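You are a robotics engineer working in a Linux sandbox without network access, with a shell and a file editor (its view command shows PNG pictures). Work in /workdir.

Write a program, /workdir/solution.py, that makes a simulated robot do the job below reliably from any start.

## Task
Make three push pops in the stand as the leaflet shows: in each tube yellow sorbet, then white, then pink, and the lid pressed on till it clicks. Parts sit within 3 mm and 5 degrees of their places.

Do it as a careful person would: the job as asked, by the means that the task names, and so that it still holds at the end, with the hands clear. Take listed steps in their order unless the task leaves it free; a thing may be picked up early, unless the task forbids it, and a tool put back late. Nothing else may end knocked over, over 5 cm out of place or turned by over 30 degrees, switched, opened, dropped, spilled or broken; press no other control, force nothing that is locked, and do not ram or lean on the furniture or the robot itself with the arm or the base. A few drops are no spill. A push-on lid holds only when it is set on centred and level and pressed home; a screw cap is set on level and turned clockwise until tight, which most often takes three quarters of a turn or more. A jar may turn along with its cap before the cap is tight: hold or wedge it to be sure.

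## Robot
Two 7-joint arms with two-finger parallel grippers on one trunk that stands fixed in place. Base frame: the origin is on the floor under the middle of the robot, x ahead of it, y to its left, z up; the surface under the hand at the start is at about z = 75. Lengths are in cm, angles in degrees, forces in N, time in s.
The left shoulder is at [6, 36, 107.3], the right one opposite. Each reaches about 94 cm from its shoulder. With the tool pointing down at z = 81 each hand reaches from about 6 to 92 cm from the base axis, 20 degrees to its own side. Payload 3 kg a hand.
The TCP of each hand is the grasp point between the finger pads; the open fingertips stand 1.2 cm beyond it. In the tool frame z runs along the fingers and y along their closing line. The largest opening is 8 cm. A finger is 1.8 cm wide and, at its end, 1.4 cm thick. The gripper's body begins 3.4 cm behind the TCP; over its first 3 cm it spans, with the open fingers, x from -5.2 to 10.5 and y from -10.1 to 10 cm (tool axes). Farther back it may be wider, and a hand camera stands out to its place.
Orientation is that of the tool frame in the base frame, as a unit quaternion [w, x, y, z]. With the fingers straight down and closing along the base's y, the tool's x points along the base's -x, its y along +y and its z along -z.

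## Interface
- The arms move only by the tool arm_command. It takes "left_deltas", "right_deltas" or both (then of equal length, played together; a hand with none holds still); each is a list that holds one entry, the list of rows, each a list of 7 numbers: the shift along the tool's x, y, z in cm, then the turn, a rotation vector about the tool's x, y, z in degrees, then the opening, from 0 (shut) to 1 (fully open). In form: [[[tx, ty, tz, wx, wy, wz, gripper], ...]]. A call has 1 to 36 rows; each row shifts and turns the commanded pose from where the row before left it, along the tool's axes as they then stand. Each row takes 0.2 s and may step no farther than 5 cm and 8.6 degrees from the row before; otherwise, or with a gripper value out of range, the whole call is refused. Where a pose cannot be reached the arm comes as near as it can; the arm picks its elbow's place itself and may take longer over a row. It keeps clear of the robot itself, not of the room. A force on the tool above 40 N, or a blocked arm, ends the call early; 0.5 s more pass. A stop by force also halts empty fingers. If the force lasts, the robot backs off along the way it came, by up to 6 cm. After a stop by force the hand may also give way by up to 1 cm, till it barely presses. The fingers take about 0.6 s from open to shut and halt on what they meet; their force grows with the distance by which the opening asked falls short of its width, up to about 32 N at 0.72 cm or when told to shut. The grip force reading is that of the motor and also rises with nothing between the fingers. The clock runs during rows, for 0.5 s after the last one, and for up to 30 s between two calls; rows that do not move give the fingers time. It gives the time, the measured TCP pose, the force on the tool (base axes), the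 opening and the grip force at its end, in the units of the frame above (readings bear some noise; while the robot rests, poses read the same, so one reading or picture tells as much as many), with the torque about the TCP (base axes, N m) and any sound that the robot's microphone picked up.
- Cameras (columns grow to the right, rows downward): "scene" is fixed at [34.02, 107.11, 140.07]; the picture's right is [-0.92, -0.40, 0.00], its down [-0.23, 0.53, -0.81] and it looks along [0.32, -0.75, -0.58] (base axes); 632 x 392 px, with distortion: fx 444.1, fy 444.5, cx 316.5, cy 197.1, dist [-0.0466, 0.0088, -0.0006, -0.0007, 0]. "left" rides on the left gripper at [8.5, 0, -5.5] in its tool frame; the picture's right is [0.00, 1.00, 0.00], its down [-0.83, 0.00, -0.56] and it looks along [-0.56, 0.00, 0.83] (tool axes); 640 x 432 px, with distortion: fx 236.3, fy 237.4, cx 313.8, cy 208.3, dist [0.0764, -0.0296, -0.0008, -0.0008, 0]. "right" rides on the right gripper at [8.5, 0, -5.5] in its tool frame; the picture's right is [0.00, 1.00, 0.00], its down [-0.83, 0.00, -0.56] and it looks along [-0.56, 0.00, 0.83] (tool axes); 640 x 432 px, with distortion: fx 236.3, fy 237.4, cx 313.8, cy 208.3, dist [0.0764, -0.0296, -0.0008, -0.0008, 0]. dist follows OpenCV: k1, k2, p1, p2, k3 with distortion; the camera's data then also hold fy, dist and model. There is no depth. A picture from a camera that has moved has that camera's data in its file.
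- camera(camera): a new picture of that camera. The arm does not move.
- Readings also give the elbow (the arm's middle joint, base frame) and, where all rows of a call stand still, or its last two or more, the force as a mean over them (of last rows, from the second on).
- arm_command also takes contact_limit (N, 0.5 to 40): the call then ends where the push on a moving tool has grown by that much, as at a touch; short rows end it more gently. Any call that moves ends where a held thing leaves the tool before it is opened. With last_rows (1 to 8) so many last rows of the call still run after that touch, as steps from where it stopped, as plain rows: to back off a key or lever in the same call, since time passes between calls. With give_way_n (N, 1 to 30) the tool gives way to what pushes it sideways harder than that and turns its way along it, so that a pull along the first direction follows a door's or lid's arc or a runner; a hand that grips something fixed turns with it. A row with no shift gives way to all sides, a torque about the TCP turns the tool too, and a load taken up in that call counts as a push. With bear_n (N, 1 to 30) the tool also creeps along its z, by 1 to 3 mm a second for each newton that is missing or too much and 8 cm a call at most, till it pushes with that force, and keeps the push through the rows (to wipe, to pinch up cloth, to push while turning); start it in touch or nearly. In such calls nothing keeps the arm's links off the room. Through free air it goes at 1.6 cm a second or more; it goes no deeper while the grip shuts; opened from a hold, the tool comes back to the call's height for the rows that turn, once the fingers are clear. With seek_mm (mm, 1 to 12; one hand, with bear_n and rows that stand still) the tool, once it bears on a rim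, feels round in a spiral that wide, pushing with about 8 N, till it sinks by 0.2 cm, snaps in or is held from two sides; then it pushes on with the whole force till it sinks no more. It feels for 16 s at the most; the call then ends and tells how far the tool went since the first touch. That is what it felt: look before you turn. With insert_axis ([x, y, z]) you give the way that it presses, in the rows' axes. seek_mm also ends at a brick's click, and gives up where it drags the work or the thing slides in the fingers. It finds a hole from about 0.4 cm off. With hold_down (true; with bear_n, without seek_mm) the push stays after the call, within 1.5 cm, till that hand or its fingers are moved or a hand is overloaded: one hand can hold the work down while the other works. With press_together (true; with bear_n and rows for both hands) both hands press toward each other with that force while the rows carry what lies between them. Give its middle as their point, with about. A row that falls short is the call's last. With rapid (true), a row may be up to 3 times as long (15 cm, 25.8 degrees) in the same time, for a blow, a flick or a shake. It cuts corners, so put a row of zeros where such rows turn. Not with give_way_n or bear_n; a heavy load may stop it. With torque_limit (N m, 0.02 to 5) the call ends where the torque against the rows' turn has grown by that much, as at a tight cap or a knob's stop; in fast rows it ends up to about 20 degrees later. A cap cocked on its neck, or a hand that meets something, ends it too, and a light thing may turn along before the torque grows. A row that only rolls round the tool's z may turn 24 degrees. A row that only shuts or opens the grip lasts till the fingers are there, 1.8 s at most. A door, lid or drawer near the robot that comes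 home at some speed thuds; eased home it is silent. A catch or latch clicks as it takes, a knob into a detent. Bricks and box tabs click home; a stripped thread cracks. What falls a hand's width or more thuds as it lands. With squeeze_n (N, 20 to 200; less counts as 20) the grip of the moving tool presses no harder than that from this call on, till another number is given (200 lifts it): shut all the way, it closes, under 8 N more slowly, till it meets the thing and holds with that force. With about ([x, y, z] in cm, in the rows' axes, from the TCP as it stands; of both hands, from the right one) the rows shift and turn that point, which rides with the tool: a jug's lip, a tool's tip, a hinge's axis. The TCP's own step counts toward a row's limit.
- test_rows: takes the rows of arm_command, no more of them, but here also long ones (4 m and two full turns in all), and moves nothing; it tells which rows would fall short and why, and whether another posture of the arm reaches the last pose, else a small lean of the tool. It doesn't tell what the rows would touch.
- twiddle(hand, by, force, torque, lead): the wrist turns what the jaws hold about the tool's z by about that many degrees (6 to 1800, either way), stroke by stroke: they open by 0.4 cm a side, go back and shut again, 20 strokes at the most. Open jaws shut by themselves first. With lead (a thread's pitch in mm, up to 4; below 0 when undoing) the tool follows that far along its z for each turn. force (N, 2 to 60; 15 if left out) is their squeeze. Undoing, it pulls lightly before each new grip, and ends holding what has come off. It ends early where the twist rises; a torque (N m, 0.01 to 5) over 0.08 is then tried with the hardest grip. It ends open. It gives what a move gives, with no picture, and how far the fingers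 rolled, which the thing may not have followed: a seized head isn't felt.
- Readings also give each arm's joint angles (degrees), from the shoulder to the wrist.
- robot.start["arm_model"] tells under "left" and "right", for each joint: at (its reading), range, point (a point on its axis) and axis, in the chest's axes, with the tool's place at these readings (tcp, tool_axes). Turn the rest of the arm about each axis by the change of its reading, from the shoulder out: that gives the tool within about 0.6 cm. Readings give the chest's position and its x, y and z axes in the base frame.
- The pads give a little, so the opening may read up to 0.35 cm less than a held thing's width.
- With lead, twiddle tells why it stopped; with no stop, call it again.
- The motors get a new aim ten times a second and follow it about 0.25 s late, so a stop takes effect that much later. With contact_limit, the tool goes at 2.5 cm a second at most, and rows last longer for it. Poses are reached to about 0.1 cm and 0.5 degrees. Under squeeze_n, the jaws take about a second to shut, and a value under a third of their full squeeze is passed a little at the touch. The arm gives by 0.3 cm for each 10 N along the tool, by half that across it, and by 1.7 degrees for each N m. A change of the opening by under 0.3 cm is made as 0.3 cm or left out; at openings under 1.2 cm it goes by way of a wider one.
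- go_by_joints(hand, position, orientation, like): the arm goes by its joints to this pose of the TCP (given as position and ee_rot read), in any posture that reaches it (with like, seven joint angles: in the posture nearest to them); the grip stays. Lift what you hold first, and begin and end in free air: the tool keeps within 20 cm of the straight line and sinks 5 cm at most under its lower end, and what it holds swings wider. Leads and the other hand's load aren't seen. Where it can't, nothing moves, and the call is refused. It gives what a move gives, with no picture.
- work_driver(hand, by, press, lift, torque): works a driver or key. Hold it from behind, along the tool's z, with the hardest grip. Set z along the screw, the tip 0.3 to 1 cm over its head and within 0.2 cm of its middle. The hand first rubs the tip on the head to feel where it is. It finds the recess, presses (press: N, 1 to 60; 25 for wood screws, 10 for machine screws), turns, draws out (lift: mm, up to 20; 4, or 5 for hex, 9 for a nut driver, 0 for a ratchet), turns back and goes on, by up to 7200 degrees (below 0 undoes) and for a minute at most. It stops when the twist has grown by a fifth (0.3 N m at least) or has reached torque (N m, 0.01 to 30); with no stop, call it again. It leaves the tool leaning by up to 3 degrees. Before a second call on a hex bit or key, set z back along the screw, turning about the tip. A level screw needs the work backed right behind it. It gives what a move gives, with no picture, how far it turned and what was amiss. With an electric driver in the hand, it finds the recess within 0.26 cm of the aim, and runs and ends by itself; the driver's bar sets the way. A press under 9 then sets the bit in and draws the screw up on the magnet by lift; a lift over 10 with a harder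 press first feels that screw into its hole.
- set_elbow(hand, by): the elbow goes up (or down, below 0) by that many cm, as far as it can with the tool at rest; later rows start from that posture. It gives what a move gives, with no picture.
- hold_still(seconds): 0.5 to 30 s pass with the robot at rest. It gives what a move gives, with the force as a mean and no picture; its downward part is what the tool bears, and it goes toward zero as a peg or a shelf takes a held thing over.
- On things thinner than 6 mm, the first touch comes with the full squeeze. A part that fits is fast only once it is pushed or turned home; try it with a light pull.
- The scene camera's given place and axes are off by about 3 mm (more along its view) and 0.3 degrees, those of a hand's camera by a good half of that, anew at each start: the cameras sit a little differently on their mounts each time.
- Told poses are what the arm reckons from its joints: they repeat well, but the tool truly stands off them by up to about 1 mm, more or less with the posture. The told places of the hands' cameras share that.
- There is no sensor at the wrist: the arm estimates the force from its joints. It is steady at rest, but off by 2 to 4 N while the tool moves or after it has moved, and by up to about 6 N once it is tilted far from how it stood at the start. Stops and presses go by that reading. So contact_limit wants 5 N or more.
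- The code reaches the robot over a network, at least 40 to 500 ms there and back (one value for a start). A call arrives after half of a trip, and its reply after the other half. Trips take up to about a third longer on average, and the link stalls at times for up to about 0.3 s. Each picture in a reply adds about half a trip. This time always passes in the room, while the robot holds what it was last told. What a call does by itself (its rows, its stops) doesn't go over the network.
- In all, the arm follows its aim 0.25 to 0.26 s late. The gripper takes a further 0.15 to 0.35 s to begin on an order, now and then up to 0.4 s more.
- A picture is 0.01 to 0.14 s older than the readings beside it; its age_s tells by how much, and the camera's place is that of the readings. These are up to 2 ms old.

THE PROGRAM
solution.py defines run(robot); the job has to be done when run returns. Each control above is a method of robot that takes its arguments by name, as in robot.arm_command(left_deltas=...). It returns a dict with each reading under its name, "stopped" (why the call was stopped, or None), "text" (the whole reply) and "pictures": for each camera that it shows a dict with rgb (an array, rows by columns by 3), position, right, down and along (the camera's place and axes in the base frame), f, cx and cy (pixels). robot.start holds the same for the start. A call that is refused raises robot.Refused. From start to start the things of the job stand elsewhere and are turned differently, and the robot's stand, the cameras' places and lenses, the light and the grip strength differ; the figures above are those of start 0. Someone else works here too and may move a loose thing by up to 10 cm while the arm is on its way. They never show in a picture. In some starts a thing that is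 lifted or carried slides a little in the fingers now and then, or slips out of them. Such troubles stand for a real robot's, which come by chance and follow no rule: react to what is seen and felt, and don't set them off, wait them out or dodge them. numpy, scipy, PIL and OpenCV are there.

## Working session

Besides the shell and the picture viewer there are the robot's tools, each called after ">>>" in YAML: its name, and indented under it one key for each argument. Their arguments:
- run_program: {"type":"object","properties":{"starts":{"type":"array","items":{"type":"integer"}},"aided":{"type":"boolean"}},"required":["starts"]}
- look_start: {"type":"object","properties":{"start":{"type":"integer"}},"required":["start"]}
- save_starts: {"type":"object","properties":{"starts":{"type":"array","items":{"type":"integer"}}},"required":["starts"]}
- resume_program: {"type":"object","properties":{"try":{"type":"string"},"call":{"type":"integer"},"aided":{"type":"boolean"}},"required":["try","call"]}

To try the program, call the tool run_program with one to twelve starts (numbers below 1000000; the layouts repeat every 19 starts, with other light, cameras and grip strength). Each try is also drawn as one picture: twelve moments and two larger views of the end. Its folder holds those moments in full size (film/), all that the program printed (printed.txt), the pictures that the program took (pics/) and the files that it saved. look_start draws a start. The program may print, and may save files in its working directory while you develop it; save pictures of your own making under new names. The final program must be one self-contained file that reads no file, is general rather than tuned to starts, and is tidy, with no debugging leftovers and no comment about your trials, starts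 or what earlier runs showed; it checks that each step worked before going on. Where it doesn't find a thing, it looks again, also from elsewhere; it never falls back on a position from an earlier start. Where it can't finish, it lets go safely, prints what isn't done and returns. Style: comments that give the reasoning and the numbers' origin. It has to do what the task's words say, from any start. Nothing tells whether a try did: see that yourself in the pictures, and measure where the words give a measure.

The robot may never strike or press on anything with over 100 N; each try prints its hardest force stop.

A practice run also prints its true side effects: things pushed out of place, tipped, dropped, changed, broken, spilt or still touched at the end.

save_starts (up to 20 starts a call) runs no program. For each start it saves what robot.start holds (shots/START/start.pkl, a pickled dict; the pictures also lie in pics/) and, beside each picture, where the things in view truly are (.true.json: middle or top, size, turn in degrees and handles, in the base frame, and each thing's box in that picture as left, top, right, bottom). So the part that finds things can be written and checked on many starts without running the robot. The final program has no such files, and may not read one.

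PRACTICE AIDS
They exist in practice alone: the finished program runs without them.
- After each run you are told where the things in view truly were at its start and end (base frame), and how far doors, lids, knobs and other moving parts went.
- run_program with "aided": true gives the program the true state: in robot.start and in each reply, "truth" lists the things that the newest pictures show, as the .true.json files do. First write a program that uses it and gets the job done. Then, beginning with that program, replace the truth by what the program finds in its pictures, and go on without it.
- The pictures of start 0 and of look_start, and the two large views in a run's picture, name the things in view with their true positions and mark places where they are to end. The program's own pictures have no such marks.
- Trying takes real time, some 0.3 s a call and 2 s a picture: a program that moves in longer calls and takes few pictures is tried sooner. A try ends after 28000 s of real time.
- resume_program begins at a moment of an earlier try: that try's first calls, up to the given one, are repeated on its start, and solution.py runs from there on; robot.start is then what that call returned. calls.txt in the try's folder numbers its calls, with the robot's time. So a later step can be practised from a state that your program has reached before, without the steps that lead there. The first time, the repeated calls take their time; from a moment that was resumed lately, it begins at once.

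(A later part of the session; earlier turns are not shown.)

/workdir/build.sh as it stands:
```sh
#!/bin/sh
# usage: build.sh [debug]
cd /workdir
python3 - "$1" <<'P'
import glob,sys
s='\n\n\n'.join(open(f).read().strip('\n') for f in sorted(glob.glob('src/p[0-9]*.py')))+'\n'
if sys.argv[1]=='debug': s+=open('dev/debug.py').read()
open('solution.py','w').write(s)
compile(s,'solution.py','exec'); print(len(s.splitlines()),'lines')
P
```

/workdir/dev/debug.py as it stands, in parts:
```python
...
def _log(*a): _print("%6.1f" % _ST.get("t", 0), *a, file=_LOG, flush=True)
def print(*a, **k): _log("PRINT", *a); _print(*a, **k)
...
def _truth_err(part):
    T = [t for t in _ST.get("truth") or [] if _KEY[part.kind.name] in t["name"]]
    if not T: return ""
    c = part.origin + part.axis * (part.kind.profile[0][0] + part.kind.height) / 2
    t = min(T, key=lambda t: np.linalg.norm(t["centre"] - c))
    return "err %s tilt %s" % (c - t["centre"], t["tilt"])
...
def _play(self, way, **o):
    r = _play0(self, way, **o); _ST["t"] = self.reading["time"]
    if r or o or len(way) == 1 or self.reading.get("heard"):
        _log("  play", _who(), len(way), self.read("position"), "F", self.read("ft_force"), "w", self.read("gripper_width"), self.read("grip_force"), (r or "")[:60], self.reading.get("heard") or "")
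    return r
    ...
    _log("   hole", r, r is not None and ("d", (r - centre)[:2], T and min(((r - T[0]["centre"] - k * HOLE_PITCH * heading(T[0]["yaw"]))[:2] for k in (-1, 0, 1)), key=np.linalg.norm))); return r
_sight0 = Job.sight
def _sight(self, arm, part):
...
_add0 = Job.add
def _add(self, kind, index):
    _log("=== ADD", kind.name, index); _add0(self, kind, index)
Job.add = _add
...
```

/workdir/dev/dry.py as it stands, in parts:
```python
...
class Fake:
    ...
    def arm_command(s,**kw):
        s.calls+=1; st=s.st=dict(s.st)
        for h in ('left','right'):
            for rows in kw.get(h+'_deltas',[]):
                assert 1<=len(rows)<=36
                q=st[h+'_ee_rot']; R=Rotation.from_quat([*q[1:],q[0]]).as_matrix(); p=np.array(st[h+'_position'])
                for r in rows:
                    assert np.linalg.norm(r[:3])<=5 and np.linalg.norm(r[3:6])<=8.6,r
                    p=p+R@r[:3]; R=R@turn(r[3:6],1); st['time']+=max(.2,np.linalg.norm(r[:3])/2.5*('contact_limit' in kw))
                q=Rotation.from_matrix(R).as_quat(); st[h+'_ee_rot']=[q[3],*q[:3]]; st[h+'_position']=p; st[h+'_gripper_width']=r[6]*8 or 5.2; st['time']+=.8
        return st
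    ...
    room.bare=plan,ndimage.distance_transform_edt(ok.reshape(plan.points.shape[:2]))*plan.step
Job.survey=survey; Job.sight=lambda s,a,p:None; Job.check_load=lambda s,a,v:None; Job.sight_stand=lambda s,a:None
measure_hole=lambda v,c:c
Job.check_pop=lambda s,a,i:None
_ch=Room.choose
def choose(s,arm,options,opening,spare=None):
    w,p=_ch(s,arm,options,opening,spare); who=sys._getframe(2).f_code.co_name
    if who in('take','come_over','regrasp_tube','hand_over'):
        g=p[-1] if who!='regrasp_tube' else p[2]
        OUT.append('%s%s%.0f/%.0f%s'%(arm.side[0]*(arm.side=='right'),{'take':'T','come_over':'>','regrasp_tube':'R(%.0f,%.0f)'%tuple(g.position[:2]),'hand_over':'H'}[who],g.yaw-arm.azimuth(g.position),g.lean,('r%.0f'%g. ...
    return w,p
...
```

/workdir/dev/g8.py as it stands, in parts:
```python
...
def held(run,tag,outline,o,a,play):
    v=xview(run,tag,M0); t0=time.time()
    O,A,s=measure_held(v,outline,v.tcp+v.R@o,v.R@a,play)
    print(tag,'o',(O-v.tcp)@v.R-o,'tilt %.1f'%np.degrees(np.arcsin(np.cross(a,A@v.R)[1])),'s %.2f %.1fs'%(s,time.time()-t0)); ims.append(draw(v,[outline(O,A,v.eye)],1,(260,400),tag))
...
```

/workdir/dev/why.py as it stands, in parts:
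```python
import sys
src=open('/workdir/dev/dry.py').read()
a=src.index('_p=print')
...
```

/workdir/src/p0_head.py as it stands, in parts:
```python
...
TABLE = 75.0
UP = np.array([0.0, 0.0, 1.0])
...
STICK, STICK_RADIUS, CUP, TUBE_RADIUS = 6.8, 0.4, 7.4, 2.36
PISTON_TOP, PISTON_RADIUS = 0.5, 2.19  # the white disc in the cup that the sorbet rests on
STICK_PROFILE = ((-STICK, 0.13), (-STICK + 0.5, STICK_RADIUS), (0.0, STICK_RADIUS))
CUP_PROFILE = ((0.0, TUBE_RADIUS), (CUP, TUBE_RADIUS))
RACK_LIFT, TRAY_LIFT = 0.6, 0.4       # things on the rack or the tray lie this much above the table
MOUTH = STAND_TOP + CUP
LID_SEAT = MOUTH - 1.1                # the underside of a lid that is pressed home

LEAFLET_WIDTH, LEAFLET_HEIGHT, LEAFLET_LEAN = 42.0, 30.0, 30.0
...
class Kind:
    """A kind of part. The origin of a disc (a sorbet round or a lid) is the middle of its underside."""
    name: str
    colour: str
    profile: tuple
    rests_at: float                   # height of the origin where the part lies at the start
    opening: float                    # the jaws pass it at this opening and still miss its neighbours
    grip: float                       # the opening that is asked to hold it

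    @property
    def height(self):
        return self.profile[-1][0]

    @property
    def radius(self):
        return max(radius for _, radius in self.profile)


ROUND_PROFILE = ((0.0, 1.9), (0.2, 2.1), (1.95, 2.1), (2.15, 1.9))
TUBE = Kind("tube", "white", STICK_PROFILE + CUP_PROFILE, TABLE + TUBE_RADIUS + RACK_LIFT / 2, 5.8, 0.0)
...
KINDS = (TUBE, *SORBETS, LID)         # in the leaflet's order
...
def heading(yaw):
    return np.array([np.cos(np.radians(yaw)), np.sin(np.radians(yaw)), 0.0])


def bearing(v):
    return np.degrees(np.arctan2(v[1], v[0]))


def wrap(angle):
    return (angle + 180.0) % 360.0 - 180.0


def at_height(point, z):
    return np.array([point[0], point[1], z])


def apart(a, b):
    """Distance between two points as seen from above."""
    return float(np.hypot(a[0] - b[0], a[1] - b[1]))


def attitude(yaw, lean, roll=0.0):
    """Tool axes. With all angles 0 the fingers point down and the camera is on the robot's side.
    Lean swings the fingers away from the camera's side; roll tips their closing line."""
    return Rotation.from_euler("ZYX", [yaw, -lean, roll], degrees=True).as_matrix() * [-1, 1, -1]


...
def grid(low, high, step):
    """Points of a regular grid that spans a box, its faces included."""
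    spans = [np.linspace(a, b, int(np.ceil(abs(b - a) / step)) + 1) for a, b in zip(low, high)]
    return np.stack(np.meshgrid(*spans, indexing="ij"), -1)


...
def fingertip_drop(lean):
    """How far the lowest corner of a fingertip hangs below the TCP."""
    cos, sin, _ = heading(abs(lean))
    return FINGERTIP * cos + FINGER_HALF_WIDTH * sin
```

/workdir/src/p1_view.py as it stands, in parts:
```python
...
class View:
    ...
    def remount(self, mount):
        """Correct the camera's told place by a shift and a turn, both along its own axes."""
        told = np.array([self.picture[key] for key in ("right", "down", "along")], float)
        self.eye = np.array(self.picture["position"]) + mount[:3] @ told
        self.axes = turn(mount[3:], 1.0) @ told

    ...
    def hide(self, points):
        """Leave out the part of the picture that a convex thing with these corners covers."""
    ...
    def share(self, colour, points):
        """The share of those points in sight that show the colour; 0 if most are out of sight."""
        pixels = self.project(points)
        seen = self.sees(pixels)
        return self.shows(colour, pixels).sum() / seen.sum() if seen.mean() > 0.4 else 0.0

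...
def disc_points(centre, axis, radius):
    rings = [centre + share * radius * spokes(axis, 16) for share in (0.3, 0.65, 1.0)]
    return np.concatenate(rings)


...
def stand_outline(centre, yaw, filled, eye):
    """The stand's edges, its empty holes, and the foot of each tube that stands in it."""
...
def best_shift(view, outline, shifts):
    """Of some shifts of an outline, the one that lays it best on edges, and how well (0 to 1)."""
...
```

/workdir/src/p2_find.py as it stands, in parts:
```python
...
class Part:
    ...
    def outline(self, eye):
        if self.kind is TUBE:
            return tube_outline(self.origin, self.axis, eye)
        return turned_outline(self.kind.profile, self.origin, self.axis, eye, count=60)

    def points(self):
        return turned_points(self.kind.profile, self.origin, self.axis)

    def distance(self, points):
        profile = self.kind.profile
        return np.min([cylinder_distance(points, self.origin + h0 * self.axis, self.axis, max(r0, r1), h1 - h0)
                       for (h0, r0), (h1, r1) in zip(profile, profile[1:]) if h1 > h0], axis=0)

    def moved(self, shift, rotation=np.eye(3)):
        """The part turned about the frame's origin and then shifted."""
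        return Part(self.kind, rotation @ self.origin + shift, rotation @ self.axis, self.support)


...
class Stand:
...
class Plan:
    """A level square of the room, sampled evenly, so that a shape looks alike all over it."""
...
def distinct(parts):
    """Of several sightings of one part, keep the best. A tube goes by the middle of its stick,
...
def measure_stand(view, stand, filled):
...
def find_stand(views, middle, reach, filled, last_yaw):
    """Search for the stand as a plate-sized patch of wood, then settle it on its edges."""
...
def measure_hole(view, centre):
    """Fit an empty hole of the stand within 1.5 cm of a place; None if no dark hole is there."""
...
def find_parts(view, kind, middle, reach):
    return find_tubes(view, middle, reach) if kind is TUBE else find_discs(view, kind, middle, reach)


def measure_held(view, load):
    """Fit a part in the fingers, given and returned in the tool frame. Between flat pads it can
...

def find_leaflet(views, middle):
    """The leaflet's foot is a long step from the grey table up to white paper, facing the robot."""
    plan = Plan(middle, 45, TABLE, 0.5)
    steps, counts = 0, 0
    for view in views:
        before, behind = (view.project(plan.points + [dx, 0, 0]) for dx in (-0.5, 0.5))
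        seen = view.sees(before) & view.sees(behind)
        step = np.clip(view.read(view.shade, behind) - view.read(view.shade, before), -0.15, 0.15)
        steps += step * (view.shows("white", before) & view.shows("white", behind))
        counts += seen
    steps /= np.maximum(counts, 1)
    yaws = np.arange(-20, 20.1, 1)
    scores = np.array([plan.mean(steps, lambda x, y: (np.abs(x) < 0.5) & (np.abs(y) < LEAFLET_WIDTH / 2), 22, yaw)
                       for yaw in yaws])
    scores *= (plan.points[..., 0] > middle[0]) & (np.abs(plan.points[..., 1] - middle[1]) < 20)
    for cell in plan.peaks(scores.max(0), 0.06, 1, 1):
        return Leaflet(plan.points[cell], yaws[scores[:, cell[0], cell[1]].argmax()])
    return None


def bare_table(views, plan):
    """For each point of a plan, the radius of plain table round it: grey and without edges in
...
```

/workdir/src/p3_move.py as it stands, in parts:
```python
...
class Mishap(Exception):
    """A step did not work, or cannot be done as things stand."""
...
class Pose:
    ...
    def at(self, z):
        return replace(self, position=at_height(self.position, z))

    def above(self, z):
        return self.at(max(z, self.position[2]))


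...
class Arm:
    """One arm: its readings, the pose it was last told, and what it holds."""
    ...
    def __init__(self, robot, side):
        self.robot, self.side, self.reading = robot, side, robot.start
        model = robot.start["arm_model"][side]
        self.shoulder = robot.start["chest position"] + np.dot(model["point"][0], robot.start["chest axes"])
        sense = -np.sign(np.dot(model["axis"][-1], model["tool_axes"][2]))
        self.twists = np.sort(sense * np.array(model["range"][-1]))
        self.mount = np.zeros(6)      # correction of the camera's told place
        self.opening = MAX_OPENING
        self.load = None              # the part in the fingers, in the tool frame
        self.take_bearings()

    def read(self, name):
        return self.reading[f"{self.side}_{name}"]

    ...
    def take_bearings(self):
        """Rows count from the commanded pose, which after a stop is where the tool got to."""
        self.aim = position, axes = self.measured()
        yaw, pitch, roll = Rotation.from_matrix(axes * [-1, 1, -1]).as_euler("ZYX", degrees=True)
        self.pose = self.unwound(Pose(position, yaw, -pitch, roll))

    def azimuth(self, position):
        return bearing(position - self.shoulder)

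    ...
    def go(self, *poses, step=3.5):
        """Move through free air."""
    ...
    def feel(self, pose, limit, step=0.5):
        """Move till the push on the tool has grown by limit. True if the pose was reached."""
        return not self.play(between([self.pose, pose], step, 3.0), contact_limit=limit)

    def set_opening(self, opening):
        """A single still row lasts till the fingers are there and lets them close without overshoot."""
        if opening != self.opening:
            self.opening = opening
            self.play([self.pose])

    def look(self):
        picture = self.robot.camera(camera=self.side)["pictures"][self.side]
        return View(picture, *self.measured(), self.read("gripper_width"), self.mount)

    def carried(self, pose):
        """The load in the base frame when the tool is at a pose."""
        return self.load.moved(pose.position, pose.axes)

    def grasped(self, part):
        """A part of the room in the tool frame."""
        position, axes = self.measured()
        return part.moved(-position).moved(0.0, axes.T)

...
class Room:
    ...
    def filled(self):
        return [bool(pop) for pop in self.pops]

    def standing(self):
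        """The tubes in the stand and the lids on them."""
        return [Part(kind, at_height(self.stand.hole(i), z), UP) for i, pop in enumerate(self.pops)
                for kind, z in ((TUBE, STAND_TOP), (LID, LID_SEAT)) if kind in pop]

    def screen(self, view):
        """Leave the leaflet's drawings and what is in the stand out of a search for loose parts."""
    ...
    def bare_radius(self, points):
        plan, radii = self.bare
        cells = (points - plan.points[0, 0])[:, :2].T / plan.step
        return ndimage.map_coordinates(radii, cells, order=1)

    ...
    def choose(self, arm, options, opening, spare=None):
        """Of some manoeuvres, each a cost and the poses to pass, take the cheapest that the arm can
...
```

View /workdir/view/a.png

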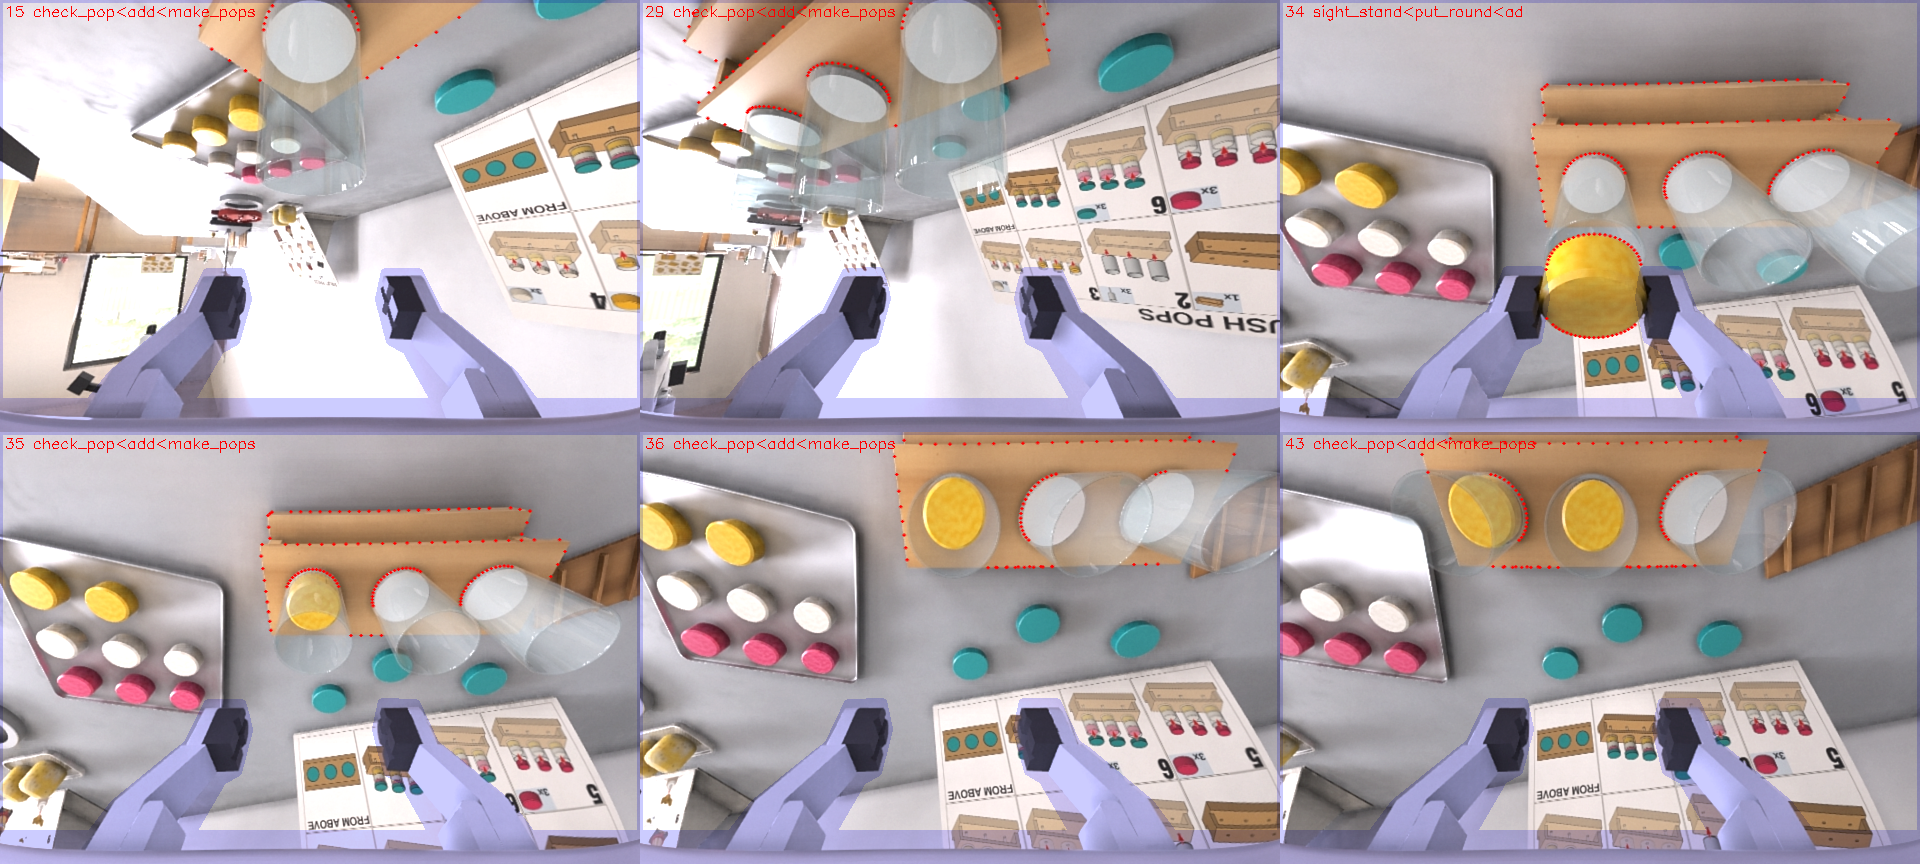

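```bash
cd /workdir && cp -r src src_v2 && python3 - <<'E'
p='src/p0_head.py'; s=open(p).read()
s=s.replace('''    opening: float                    # the jaws pass it at this opening and still miss its neighbours
    grip: float                       # the opening that is asked to hold it
''','''    seat: float                       # and where it is in its place
    opening: float                    # the jaws pass it at this opening and still miss its neighbours
''')
a=s.index('ROUND_PROFILE = '); b=s.index('KINDS = ')
s=s[:a]+'''ROUND = 2.15                          # the thickness of a sorbet round
ROUND_PROFILE = ((0.0, 1.9), (0.2, 2.1), (ROUND - 0.2, 2.1), (ROUND, 1.9))
LID_PROFILE = ((0.0, 2.65), (1.2, 2.65), (1.3, 2.55))
TUBE = Kind("tube", "white", STICK_PROFILE + CUP_PROFILE, TABLE + TUBE_RADIUS + RACK_LIFT / 2, STAND_TOP, 5.8)
SORBETS = tuple(Kind(colour + " sorbet", colour, ROUND_PROFILE, TABLE + TRAY_LIFT,
                     STAND_TOP + PISTON_TOP + layer * ROUND, 5.6)
                for layer, colour in enumerate(("yellow", "white", "pink")))
LID = Kind("lid", "teal", LID_PROFILE, TABLE, MOUTH - 1.1, 7.0)
'''+s[b:]
s=s.replace('''LID_SEAT = MOUTH - 1.1                # the underside of a lid that is pressed home
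''','')
open(p,'w').write(s)

p='src/p2_find.py'; s=open(p).read()
s=s.replace('''def find_leaflet(''','''def measure_seated(view, kind, hole):
    """Looking down a hole's axis: how far above its seat a part is, or None if it is not on top there."""
    def model(numbers, _):
        return Part(kind, numbers, UP).outline(view.eye)

    seat = at_height(hole, kind.seat)
    top = seat + UP * (PISTON_TOP if kind is TUBE else kind.height)
    if view.share(kind.colour, disc_points(top, UP, 1.5)) < 0.6:
        return None
    rise, merit = best_shift(view, model(seat, view), grid((-0.2, -0.2, -0.5), (0.2, 0.2, MOUTH - seat[2]), 0.1).reshape(-1, 3))
    numbers, support = fit([view], model, seat + rise, seat + rise, (0.2, 0.2, 0.5))
    return numbers[2] - seat[2], support


def find_leaflet(''')
open(p,'w').write(s)

p='src/p3_move.py'; s=open(p).read()
s=s.replace('''        return [Part(kind, at_height(self.stand.hole(i), z), UP) for i, pop in enumerate(self.pops)
                for kind, z in ((TUBE, STAND_TOP), (LID, LID_SEAT)) if kind in pop]''','''        return [Part(kind, at_height(self.stand.hole(i), kind.seat), UP) for i, pop in enumerate(self.pops)
                for kind in (TUBE, LID) if kind in pop]''')
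s=s.replace('''    def look(self):
''','''    def straighten(self):
        """Go back to the elbow-up posture of the start, at the present pose."""
        self.reading = self.robot.go_by_joints(hand=self.side, position=self.read("position"),
                                               orientation=self.read("ee_rot"), like=self.rest)
        self.take_bearings()

    def look(self):
''')
s=s.replace('''        self.mount = np.zeros(6) ''','''        self.rest = self.read("joint angles")
        self.mount = np.zeros(6) ''')
open(p,'w').write(s)
E
cat > src/p4_job.py <<'E'
# ---------------------------------------------------------------------------------------------
# The job
# ---------------------------------------------------------------------------------------------
YAWS = np.arange(-180, 180, 15)
HOVER = 7.0                           # from this far above a grasp the camera sees a part all round
TUBE_LEAN = -48.0                     # a lying tube is taken like this, so that upright the lean is 42
TUBE_HOLD = CUP - 1.8                 # and this far up its cup, so that the hand clears the other tubes
# Sorbet dents from about 7 N on, and the jaws may press with 20 N from 1 mm under a thing's width.
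# A round is 4.1 to 4.2 cm wide, so the opening asked creeps down from just over 4.1 till it is held.
SOFT_GRIPS, SOFT_FORCE = np.arange(4.12, 3.9, -0.03), 1.0
ATTEMPTS = 7


def level_pose(load, origin, yaw, tilt=0.0):
    """The pose that puts a load's origin at a place, its axis upright or tilted ahead by tilt."""
    lean = bearing([-load.axis[2], -load.axis[0]]) - tilt
    return Pose(origin - attitude(yaw, lean) @ load.origin, yaw, lean)


def laying_pose(load, spot, yaw):
    """The pose that lays a load on the table: a disc flat, a tube on its side."""
    if load.kind is TUBE:
        return level_pose(load, at_height(spot, TABLE + TUBE_RADIUS), yaw, 90.0)
    return level_pose(load, at_height(spot, TABLE), yaw)


def grasp_pose(part, yaw, lean, roll=0.0):
    """The pose that brings the pads' middle, 0.5 cm beyond the TCP, onto a part's axis."""
    if part.kind is TUBE:
        yaw += wrap(bearing(part.axis) - yaw)
        return Pose(part.origin + 0.5 * CUP * part.axis - 0.5 * attitude(yaw, lean, roll)[:, 2], yaw, lean, roll)
    # A round is taken by its upper half, so that its lower centimetre is in the tube before the
    # fingertips meet the rim. A lid is taken as low as the table allows.
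    tips = part.origin[2] + (0.3 if part.kind is LID else 0.95)
    return Pose(at_height(part.origin - 0.5 * attitude(yaw, lean)[:, 2], tips + fingertip_drop(lean)), yaw, lean)


class Job:
    def __init__(self, robot):
        self.left, self.right = Arm(robot, "left"), Arm(robot, "right")
        self.room = Room()
        self.surveys = 0

    # ----- getting about

    def start(self, arm, options, opening=None, spare=None):
        """Go to the first pose of the best of some manoeuvres, and return its poses."""
        way, poses = self.room.choose(arm, options, opening or arm.opening, spare)
        arm.go(*way)
        return poses

    def twist(self, arm, position, yaw):
        """A cost: with the camera on the robot's side the last joint is mid-range and glare is least."""
        return abs(wrap(yaw - arm.azimuth(position))) / 6

    def park(self, arm):
        """Go high up before the shoulder. Work near the shoulder swings the elbow out for good, and
        this is the place to undo that."""
        self.start(arm, [(0, [Pose(arm.shoulder + [42, 0, 0], 0.0)])])
        if arm.elbow_out() and not arm.load:
            arm.straighten()

    # ----- looking

    def look(self, arm):
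        """A picture with the load left out."""
        view = arm.look()
        if arm.load:
            view.hide(arm.carried(arm.pose).points())
        return view

    def survey(self):
        """Look over all the table that the left hand reaches, each time from somewhere else."""
        arm, room = self.left, self.room
        dx, dy, yaw = ((0, 0, 0), (4, -9, -20), (-4, 9, 20))[self.surveys % 3]
        self.surveys += 1
        views = []
        for x, y in ((42, 30), (62, 30), (62, -2), (62, -34), (42, -34), (42, -2)):
            place = at_height(arm.shoulder + [x + dx, y + dy, 0], TABLE + 31)
            with suppress(Mishap):    # the other views overlap enough to do without one
                self.start(arm, [(inward, [Pose(place - inward * heading(arm.azimuth(place)), yaw, -10.0)])
                                 for inward in (0, 4, 8, 12)])
            views.append(self.look(arm))
        middle = at_height(arm.shoulder + [52, 0, 0], TABLE)
        stand = find_stand(views, middle, 45, room.filled(), room.stand.yaw if room.stand else 0.0)
        if not stand:
            raise Mishap("the stand is not in sight")
        room.stand = stand
        room.leaflet = room.leaflet or find_leaflet(views, stand.centre)
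        if not arm.mount.any():
            self.calibrate(arm)
        for view in views:
            view.remount(arm.mount)
        plan = Plan(middle, 60, TABLE, 0.5)
        room.bare = plan, bare_table(views, plan)
        room.loose = []
        for kind in KINDS:
            found = [part for view in views for part in find_parts(room.screen(view), kind, view.eye + [8, 0, 0], 32)]
            room.loose += distinct(found)[:3 - sum(kind in pop for pop in room.pops)]

    def calibrate(self, arm):
        """The camera sits some 2 mm off its told place. Views of the empty stand from three sides
        only agree once that is corrected."""
        stand, views = self.room.stand, []
        for twist in (0, -65, 65):
            yaw = arm.azimuth(stand.centre) + twist
            self.start(arm, [(0, [Pose(stand.centre + 14 * UP, yaw)])])
            views.append(arm.look())

        def model(numbers, view):
            view.remount(numbers[3:])
            return stand_outline(at_height(numbers, STAND_TOP), numbers[2], self.room.filled(), view.eye)

        start = np.r_[stand.centre[:2], stand.yaw, np.zeros(6)]
        numbers, support = fit(views, model, start, start, (1, 1, 2) + (0.2,) * 6, (6, 4, 3, 2, 1.5, 1.5))
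        if support < 0.7:
            raise Mishap("the stand is not where it was")
        arm.mount, self.room.stand = numbers[3:], Stand(at_height(numbers, STAND_TOP), numbers[2])

    def sight(self, arm, part):
        """Measure a loose part again from near by."""
        found = find_parts(self.room.screen(arm.look()), part.kind, part.origin, 2.5)
        if not found:
            raise Mishap(f"the {part.kind.name} is not where it was")
        part.origin, part.axis, part.support = found[0].origin, found[0].axis, found[0].support

    def sight_load(self, arm):
        """Measure how the load sits in the fingers, and return the picture. The shut jaws tell whether
        a tube or a lid is there at all, and a clear tube may show too few edges to be measured anew."""
        view = arm.look()
        kind, load = arm.load.kind, measure_held(view, arm.load)
        seen = load.support > 0.5
        if not (seen if kind in SORBETS else arm.spans(kind)):
            raise Mishap(f"the {kind.name} is not in the fingers")
        if seen:
            arm.load = load
        return view

    def sight_stand(self, arm):
        """Measure the load and the stand in one picture, so that the camera's errors shift both alike."""
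        view = self.sight_load(arm)
        view.hide(arm.carried(arm.pose).points())
        stand = measure_stand(view, self.room.stand, self.room.filled())
        if stand.support < 0.6:
            raise Mishap("the stand is not where it was")
        self.room.stand = stand

    # ----- taking and setting down

    def grasps(self, arm, part):
        """The ways to come down on a part. Leaning the hand adds reach and gets it past the stand."""
        if part.kind is TUBE:
            options = [(abs(lean) + 4 * abs(roll), grasp_pose(part, 0.0, lean, roll))
                       for lean in (0, 10, 20, -10, -20, -30) for roll in (0, 8, -8, 14, -14)]
        else:
            options = [(abs(lean) + self.twist(arm, part.origin, yaw), grasp_pose(part, yaw, lean))
                       for yaw in YAWS for lean in (0, 10, 20, 25, 30, -10, -20, -30, -38)]
        return [(cost, [grasp.moved(HOVER * UP), grasp]) for cost, grasp in options]

    def take(self, arm, part):
        kind = part.kind
        arm.set_opening(kind.opening)
        _, grasp = self.start(arm, self.grasps(arm, part), spare=part.origin)
        # Look from above and once more just over it, since someone may move it meanwhile.
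        for height in (kind.radius + 1.5 if kind is TUBE else 2.5, 0.0):
            self.sight(arm, part)
            grasp = grasp_pose(part, *grasp.angles)
            if height or apart(grasp.position, arm.pose.position) > 0.2:
                arm.go(grasp.moved(height * UP) if height else grasp.at(arm.pose.position[2]), step=2.0)
        if not arm.feel(grasp, 6):
            raise Mishap(f"the fingers met something on the way to the {kind.name}")
        self.close_on(arm, part)
        self.room.loose.remove(part)
        arm.go(grasp.moved(HOVER * UP), step=1.5)
        self.sight_load(arm)

    def close_on(self, arm, part):
        kind = part.kind
        for opening in SOFT_GRIPS if kind in SORBETS else [0.0]:
            arm.set_opening(opening)
            if arm.read("grip_force") >= SOFT_FORCE and arm.spans(kind):
                arm.load = arm.grasped(part)
                arm.load.origin[1] = arm.load.axis[1] = 0.0  # the jaws centre and align it
                return
            arm.set_opening(kind.opening)  # they only make steps of 0.3 cm or more
        raise Mishap(f"the fingers did not close on the {kind.name}")

    def let_go(self, arm):
        part, arm.load = arm.carried(arm.pose), None
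        arm.set_opening(part.kind.opening)
        return part

    def layings(self, arm):
        """The places on bare table, with 5 cm to spare, where the load could be laid: (spot, pose)."""
        plan, radii = self.room.bare
        spots = plan.points[::6, ::6][radii[::6, ::6] > 5.0]
        for spot in spots[self.room.distance(spots + UP) > 5.0]:
            for yaw in arm.azimuth(spot) + np.arange(-90, 91, 30):
                ends = spot + np.outer([-STICK, CUP], heading(yaw))
                if arm.load.kind is not TUBE or self.room.bare_radius(ends).min() > 5.0:
                    yield spot, laying_pose(arm.load, spot, yaw)

    def lay(self, arm, pose):
        """Bring the load down till the table bears it, and let go."""
        arm.go(pose.moved(1.2 * UP), step=2.0)
        arm.feel(pose.moved(-0.1 * UP), 5, step=0.3)
        return self.let_go(arm)

    def set_down(self, arm):
        """Leave the load on bare table, where the left hand reaches it with ease."""
        options = [(abs(apart(spot, self.left.shoulder) - 55) + self.twist(arm, spot, pose.yaw)
                    + apart(spot, arm.pose.position) / 3, [pose.moved(HOVER * UP), pose])
                   for spot, pose in self.layings(arm)]
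        hover, pose = self.start(arm, options, arm.load.kind.opening)
        part = self.lay(arm, pose)
        self.room.loose.append(part)
        arm.go(hover)
        return part

    def fetch(self, kind):
        """Get a part of this kind into the left hand. The right brings one that is out of its reach."""
        arm = self.left
        if not any(part.kind is kind for part in self.room.loose):
            self.survey()
        parts = sorted((part for part in self.room.loose if part.kind is kind),
                       key=lambda part: apart(part.origin, arm.shoulder))
        if not parts:
            raise Mishap(f"no {kind.name} is in sight")
        if arm.elbow_out():
            self.park(arm)
        for part in parts:
            with suppress(Mishap):
                self.room.choose(arm, self.grasps(arm, part), kind.opening, part.origin)
                break
        else:
            self.park(arm)
            self.take(self.right, parts[0])
            part = self.set_down(self.right)
            self.park(self.right)
        self.take(arm, part)
        if kind is TUBE:
            self.regrasp_tube(arm)

    def regrasp_tube(self, arm):
        """To stand a tube up, the hand has to hold it aslant from the mouth's side, and the rack is
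        too far out for that. So lay it on bare table nearer in and swing the hand round it. The jaws
        stay just beside it, so that it cannot roll off."""
        options = []
        for spot, laid in self.layings(arm):
            aslant = Pose(spot + TUBE_HOLD * heading(laid.yaw) + (TUBE_RADIUS + 0.05) * UP, laid.yaw, TUBE_LEAN)
            options.append((apart(spot, arm.pose.position) + self.twist(arm, spot, laid.yaw),
                            [laid.moved(HOVER * UP), laid, aslant, aslant.moved(12 * UP)]))
        *_, aslant, lifted = self.start(arm, options, TUBE.opening)
        axis = heading(aslant.yaw)
        tube = Part(TUBE, at_height(aslant.position - TUBE_HOLD * axis, TABLE + TUBE_RADIUS), axis)
        self.sight_load(arm)
        self.lay(arm, laying_pose(arm.load, tube.origin, aslant.yaw))
        arm.go(aslant)
        self.close_on(arm, tube)
        arm.go(lifted, step=2.0)
        self.sight_load(arm)

    # ----- putting in

    def line_up(self, arm, index, height):
        """The pose, at the hand's present yaw, that holds the load upright this high over a hole."""
        return level_pose(arm.load, at_height(self.room.stand.hole(index), height), arm.pose.yaw)

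    def come_over(self, arm, index, high, low):
        """Bring the load high over a hole, from a side that also allows it to go low, and look at the
        stand. Seen from across the stand, the neighbouring tubes hide nothing."""
        hole, stand_yaw = self.room.stand.hole(index), self.room.stand.yaw
        options = []
        for yaw in stand_yaw + YAWS:
            over, down = (level_pose(arm.load, at_height(hole, z), yaw) for z in (high, low))
            # At the lean of an upright tube the camera would look past the stand.
            looking = replace(over, lean=10.0) if arm.load.kind is TUBE else over
            options.append((abs(wrap(2 * (yaw - stand_yaw) - 180)) / 6 + self.twist(arm, hole, yaw),
                            [looking, over, down]))
        self.start(arm, options, arm.load.kind.opening, spare=hole)
        self.sight_stand(arm)

    def put_tube(self, arm, index):
        tip_in = STAND_TOP + STICK    # the tube's height when its tip is level with the plate
        high = MOUTH + STICK + 1.5
        self.come_over(arm, index, high, STAND_TOP - 0.4)
        arm.go(self.line_up(arm, index, high))
        if not arm.feel(self.line_up(arm, index, tip_in + 1.0), 8):
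            raise Mishap("the stick met something above the stand")
        hole = measure_hole(self.sight_load(arm), self.room.stand.hole(index))
        if hole is None:
            raise Mishap("the hole is not where it was")
        self.room.stand.centre += hole - self.room.stand.hole(index)
        arm.go(self.line_up(arm, index, tip_in + 0.4), step=0.5)
        for limit in (6, 8, 8):       # once the tip is in, a stop may be mere rubbing
            arm.feel(self.line_up(arm, index, STAND_TOP - 0.4), limit)
            height = arm.carried(arm.pose).origin[2]
            if not STAND_TOP + 0.5 < height < tip_in - 1.0:
                break
        if height > STAND_TOP + 0.5:
            arm.go(self.line_up(arm, index, tip_in + 1.0), step=1.5)
            raise Mishap("the stick missed its hole")

    def come_to_mouth(self, arm, index):
        self.come_over(arm, index, MOUTH + 3.5, MOUTH - 1.1)
        arm.go(self.line_up(arm, index, MOUTH + 0.6), step=1.5)
        self.sight_stand(arm)
        arm.go(self.line_up(arm, index, MOUTH + 0.3), step=0.5)

    def put_round(self, arm, index):
        self.come_to_mouth(arm, index)
        # The fingers do not fit into the tube: they stop 1 mm over the rim, and the round slides down.
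        arm.feel(arm.pose.at(MOUTH + 0.1 + fingertip_drop(arm.pose.lean)), 5, step=0.3)
        # The grip is so light that a round which meets the rim just swings or rides up in it.
        self.sight_load(arm)
        part = arm.carried(arm.pose)
        if part.origin[2] > MOUTH - 0.3 or part.axis[2] < np.cos(np.radians(10)):
            raise Mishap("the round did not go into the mouth")

    def put_lid(self, arm, index):
        self.come_to_mouth(arm, index)
        if not self.press(arm, self.line_up(arm, index, LID.seat)):
            raise Mishap("the lid did not click")

    def press(self, arm, home):
        """A lid clicks at about 20 N. The arm gives by 1 cm under 30 N, so the aim lies that much deeper."""
        arm.feel(home.moved(-1.2 * UP), 28, step=0.12)
        clicked = "snap" in str(arm.reading.get("heard"))
        arm.go(arm.pose.moved(0.3 * UP), step=0.3)
        return clicked

    def put(self, arm, index):
        kind = arm.load.kind
        (self.put_tube if kind is TUBE else self.put_lid if kind is LID else self.put_round)(arm, index)
        self.room.pops[index].append(kind)
        self.let_go(arm)
        arm.go(arm.pose.moved(5 * UP), step=2.0)

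    def in_place(self, kind, index):
        """Look straight down into a tube to see whether a part is on top there and at its height."""
        arm, hole = self.left, self.room.stand.hole(index)
        self.start(arm, [(abs(yaw - arm.pose.yaw), [Pose(at_height(hole + 6 * heading(yaw), MOUTH + 8), yaw)])
                         for yaw in arm.pose.yaw + YAWS])
        found = measure_seated(arm.look(), kind, hole)
        self.room.pops[index] = list(KINDS[:KINDS.index(kind) + (found is not None)])
        return found is not None

    def add(self, kind, index):
        """Put one part in its place; after a mishap, take stock and try again."""
        arm = self.left
        for attempt in range(ATTEMPTS):
            try:
                if attempt:
                    self.recover(attempt)
                    if not arm.load and self.in_place(kind, index):
                        return
                if not arm.load:
                    self.fetch(kind)
                self.put(arm, index)
                if self.in_place(kind, index):
                    return
                raise Mishap("it is not in its place")
            except Mishap as mishap:
                print(f"{kind.name} for place {index + 1}: {mishap}")
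        raise Mishap(f"the {kind.name} could not be put in place {index + 1}")

    def withdraw(self, arm):
        """Straight up is the one way that is free wherever the hand has stopped."""
        arm.go(arm.pose.above(min(arm.pose.position[2] + HOVER, MOUTH + 8)), step=1.5)

    def recover(self, attempt):
        for arm in (self.right, self.left):
            self.withdraw(arm)
        if self.right.load:
            self.set_down(self.right)
        self.park(self.right)
        arm = self.left
        self.survey()
        if arm.load:
            with suppress(Mishap):
                self.sight_load(arm)
                if attempt % 2:
                    return
            self.set_down(arm)
            self.survey()

    def make_pops(self):
        self.park(self.right)
        self.survey()
        # Near its shoulder the arm has the fewest attitudes to choose from, so that end comes first.
        order = min((0, 1, 2), (2, 1, 0), key=lambda o: apart(self.room.stand.hole(o[0]), self.left.shoulder))
        for kind in KINDS:
            for index in order:
                self.add(kind, index)


def run(robot):
    job = Job(robot)
    try:
        job.make_pops()
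    except Mishap as mishap:
        print("Not done:", mishap)
    job.park(job.left)
E
python3 - <<'E'
p='/workdir/src/p3_move.py'; s=open(p).read()
s=s.replace('''    def straighten(self):
''','''    def spans(self, kind):
        """Whether the jaws stand as wide as such a part, less what their pads give."""
        return abs(self.read("gripper_width") - 2 * kind.radius) < 0.4

    def elbow_out(self):
        return abs(self.read("joint angles")[2]) > 40

    def straighten(self):
''')
open(p,'w').write(s)
p='/workdir/dev/debug.py'; s=open(p).read()
s=s.replace('''_sight0 = Job.sight''','''_se0 = measure_seated
def measure_seated(view, kind, hole):
    r = _se0(view, kind, hole); _log("   seated", kind.name, r and np.array(r), _truth_err(Part(kind, at_height(hole, kind.seat), UP))); return r
_str0 = Arm.straighten
def _str(self):
    j = self.read("joint angles"); _str0(self); _ST["t"] = self.reading["time"]; _log("  straighten", j, "->", self.read("joint angles"), self.read("position"), self.reading["stopped"])
Arm.straighten = _str
_sight0 = Job.sight''')
s=s.replace('''_log("=== ADD", kind.name, index); _add0(self, kind, index)''','''_log("=== ADD", kind.name, index); return _add0(self, kind, index)''')
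open(p,'w').write(s)
p='/workdir/dev/dry.py'; s=open(p).read()
s=s.replace("Job.check_load=lambda s,a,v:None;","Job.sight_load=lambda s,a:None;")
s=s.replace("Job.check_pop=lambda s,a,i:None","measure_seated=lambda v,k,h:(0,1); Arm.spans=lambda s,k:True")
s=s.replace("st[h+'_gripper_width']=r[6]*8 or 5.2;","st[h+'_gripper_width']=r[6]*8 or 5.2; st[h+'_grip_force']=5; st['heard']=['snap'];")
s=s.replace("'regrasp_tube','hand_over')","'regrasp_tube','set_down')").replace("'hand_over':'H'","'set_down':'H(%.0f,%.0f)'%tuple(g.position[:2])")
open(p,'w').write(s)
E
./build.sh debug && cd dev && (timeout 550 python3 dry.py 0 1 2 3 4 5 6 7 8 9 > /tmp/d1.txt 2>&1 & timeout 550 python3 dry.py 10 11 12 13 14 15 16 17 18 > /tmp/d2.txt 2>&1; wait; cat /tmp/d1.txt /tmp/d2.txt | cut -c1-420)
```

```text
1518 lines
0 t 327 calls 187 cpu 7 R(50,73)0/-48 >-46/42 R(50,73)0/-48 >-53/42 R(50,73)0/-48 >-59/42 T-6/10 >-44/10 >-1/-0 [lid for place 2: the right arm has no clear way] second survey
1 t 376 calls 212 cpu 8 R(50,73)-0/-48 >-43/42 R(50,73)-0/-48 >-37/42 R(50,69)0/-48 >-45/42 T23/-10 >-28/-10 >23/-0
2 t 383 calls 212 cpu 10 R(51,66)-0/-48 >-90/42 T-30/0r-14 R(52,62)27/-48 >-105/42 R(54,69)-0/-48 >-105/42 >-90/-0 >-90/-0 >-90/-0 >-90/-0 >-90/-0 >-90/-0 >-90/-0 >-90/-0 >-90/-0 T-27/-30 >-59/-30 >-60/-0 >-60/-0
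3 t 375 calls 212 cpu 7 R(50,73)0/-48 >-48/42 R(54,69)-0/-48 >37/42 R(54,69)0/-48 >46/42 >-3/-0 >7/-0 >16/-0 >-3/-0 >7/-0 >16/-0 >-3/-0 >7/-0 >16/-0 >27/-0 >-23/-0 >-14/-0
4 t 376 calls 212 cpu 8 R(60,56)0/-48 >-81/42 T-18/10!0.5 R(60,56)0/-48 >-97/42 T-23/20 R(60,59)-0/-48 >-98/42 >-81/-0 >-82/-0 >-83/-0 >-81/-0 >-82/-0 >-83/-0 >-81/-0 >-82/-0 >-83/-0 T-70/0 >-51/0 >-52/-0 T-30/0!0.3 >-53/-0
5 t 373 calls 212 cpu 6 R(54,66)0/-48 >-49/42 R(54,66)0/-48 >-69/42 R(57,66)-0/-48 >-74/42 >-54/0 >-59/0 >-54/0 >-59/0 T-2/10 >-55/10 T3/10 >-59/10 >-19/-0 T-29/-10 >-9/-10 T-17/25 >-29/25
6 t 385 calls 212 cpu 9 R(57,59)-0/-48 >32/42 R(57,59)-0/-48 >39/42 R(57,63)-0/-48 >45/42 >17/-0 >24/-0 >30/-0 T-2/10 >17/10 T3/10 >24/10 T-7/10 >30/10 T-2/30 >17/30 T2/30 >24/30 T7/30 >30/30 T-136/10 >-13/10 >-6/-0 >0/-0
7 t 371 calls 212 cpu 7 R(51,63)0/-48 >34/42 R(55,68)27/-48 >42/42 R(54,66)0/-48 >35/42 T-1/10 >12/10 T3/20 >20/20 >-26/-0 T-12/-10 >42/-10 >-10/-0
8 t 398 calls 225 cpu 9 R(50,73)0/-48 >36/42 R(50,73)0/-48 >44/42 R(50,69)0/-48 >37/42 T92/0 >6/-0 T-23/-10 >-24/-10 rT9/30 rH(43,3)30/30
9 t 372 calls 212 cpu 6 R(51,60)-0/-48 >-45/42 R(54,66)0/-48 >-54/42 R(54,69)0/-48 >-47/42 >-14/-0 T-21/-10 >15/-10 >6/-0 >-1/-0
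10 t 372 calls 212 cpu 8 R(51,60)0/-48 >33/42 R(50,69)0/-48 >41/42 R(55,71)27/-48 >34/42 >3/-0 >11/-0 >19/-0 >3/-0 >11/-0 >19/-0 T-4/10 >3/10 T21/10 >11/10 T1/10 >19/10 T0/-20 >-27/-20 T3/-10 >41/-10 T-7/0!0.7 >-11/-0
11 t 374 calls 212 cpu 7 R(46,65)27/-48 >40/42 R(47,76)0/-48 >-43/42 R(51,74)27/-48 >-36/42 T-5/10 >-21/10 T22/-10 >25/-10 >17/-0 T-35/10 >9/10
12 t 384 calls 212 cpu 8 R(51,56)-0/-48 >-169/42 R(51,56)-0/-48 >66/42 R(54,66)0/-48 >60/42 >11/-0 >21/-0 >30/-0 >11/-0 >21/-0 >30/-0 >11/-0 >21/-0 >30/-0
13 t 376 calls 212 cpu 8 R(51,56)-0/-48 >-82/42 R(51,56)-0/-48 >-98/42 R(54,63)0/-48 >-99/42 >-82/-0 >-83/-0 >-84/-0 >-82/-0 >-83/-0 >-84/-0 >-82/-0 >-83/-0 >-84/-0 >-52/-0 T-91/10 >-53/10 >-54/-0
14 t 381 calls 212 cpu 6 R(42,74)27/-48 >-70/42 R(42,74)27/-48 >-75/42 R(42,74)27/-48 >-79/42 >-55/0 >-60/0 >-64/0 >-55/0 >-60/0 >-64/0 >-55/0 >-60/0 >-64/0 T-14/0!0.8
15 t 373 calls 212 cpu 8 R(50,69)0/-48 >40/42 R(50,69)0/-48 >48/42 R(54,66)0/-48 >41/42 >9/-0 >18/-0 >26/-0 >9/-0 >18/-0 >26/-0 >9/-0 >18/-0 >26/-0 T4/-20 >-20/-20 >-12/-0 >-4/-0
16 t 372 calls 212 cpu 9 R(57,59)-0/-48 >-34/42 R(57,49)0/-48 >33/42 R(57,63)-0/-48 >25/42 >-4/-0 >3/-0 >10/-0 >-4/-0 >3/-0 >10/-0 >-4/-0 T-0/10 >3/10 T4/20 >10/20 T-16/0!0.8 >26/-0 T-29/-10 >33/-10 T7/0!0.8 >-20/-0
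17 t 386 calls 212 cpu 8 R(47,76)0/-48 >59/42 R(47,76)0/-48 >79/42 T-52/0 R(47,76)0/-48 >82/42 >59/-0 >64/-0 >67/-0 >59/-0 >64/-0 >67/-0 >59/-0 >64/-0 >67/-0 >29/-0 T24/0!0.7 >34/-0 >37/-0
18 t 410 calls 212 cpu 7 T-55/0 R(45,71)27/-48 >-102/42 T-59/0 R(46,65)27/-48 >-115/42 T-62/0 R(50,73)0/-48 >-113/42 >78/-0 >80/0 >82/0 >78/-0 >80/-0 >82/0 >78/-0 >80/-0 >82/-0 >48/-0 >50/-0 >52/-0
```

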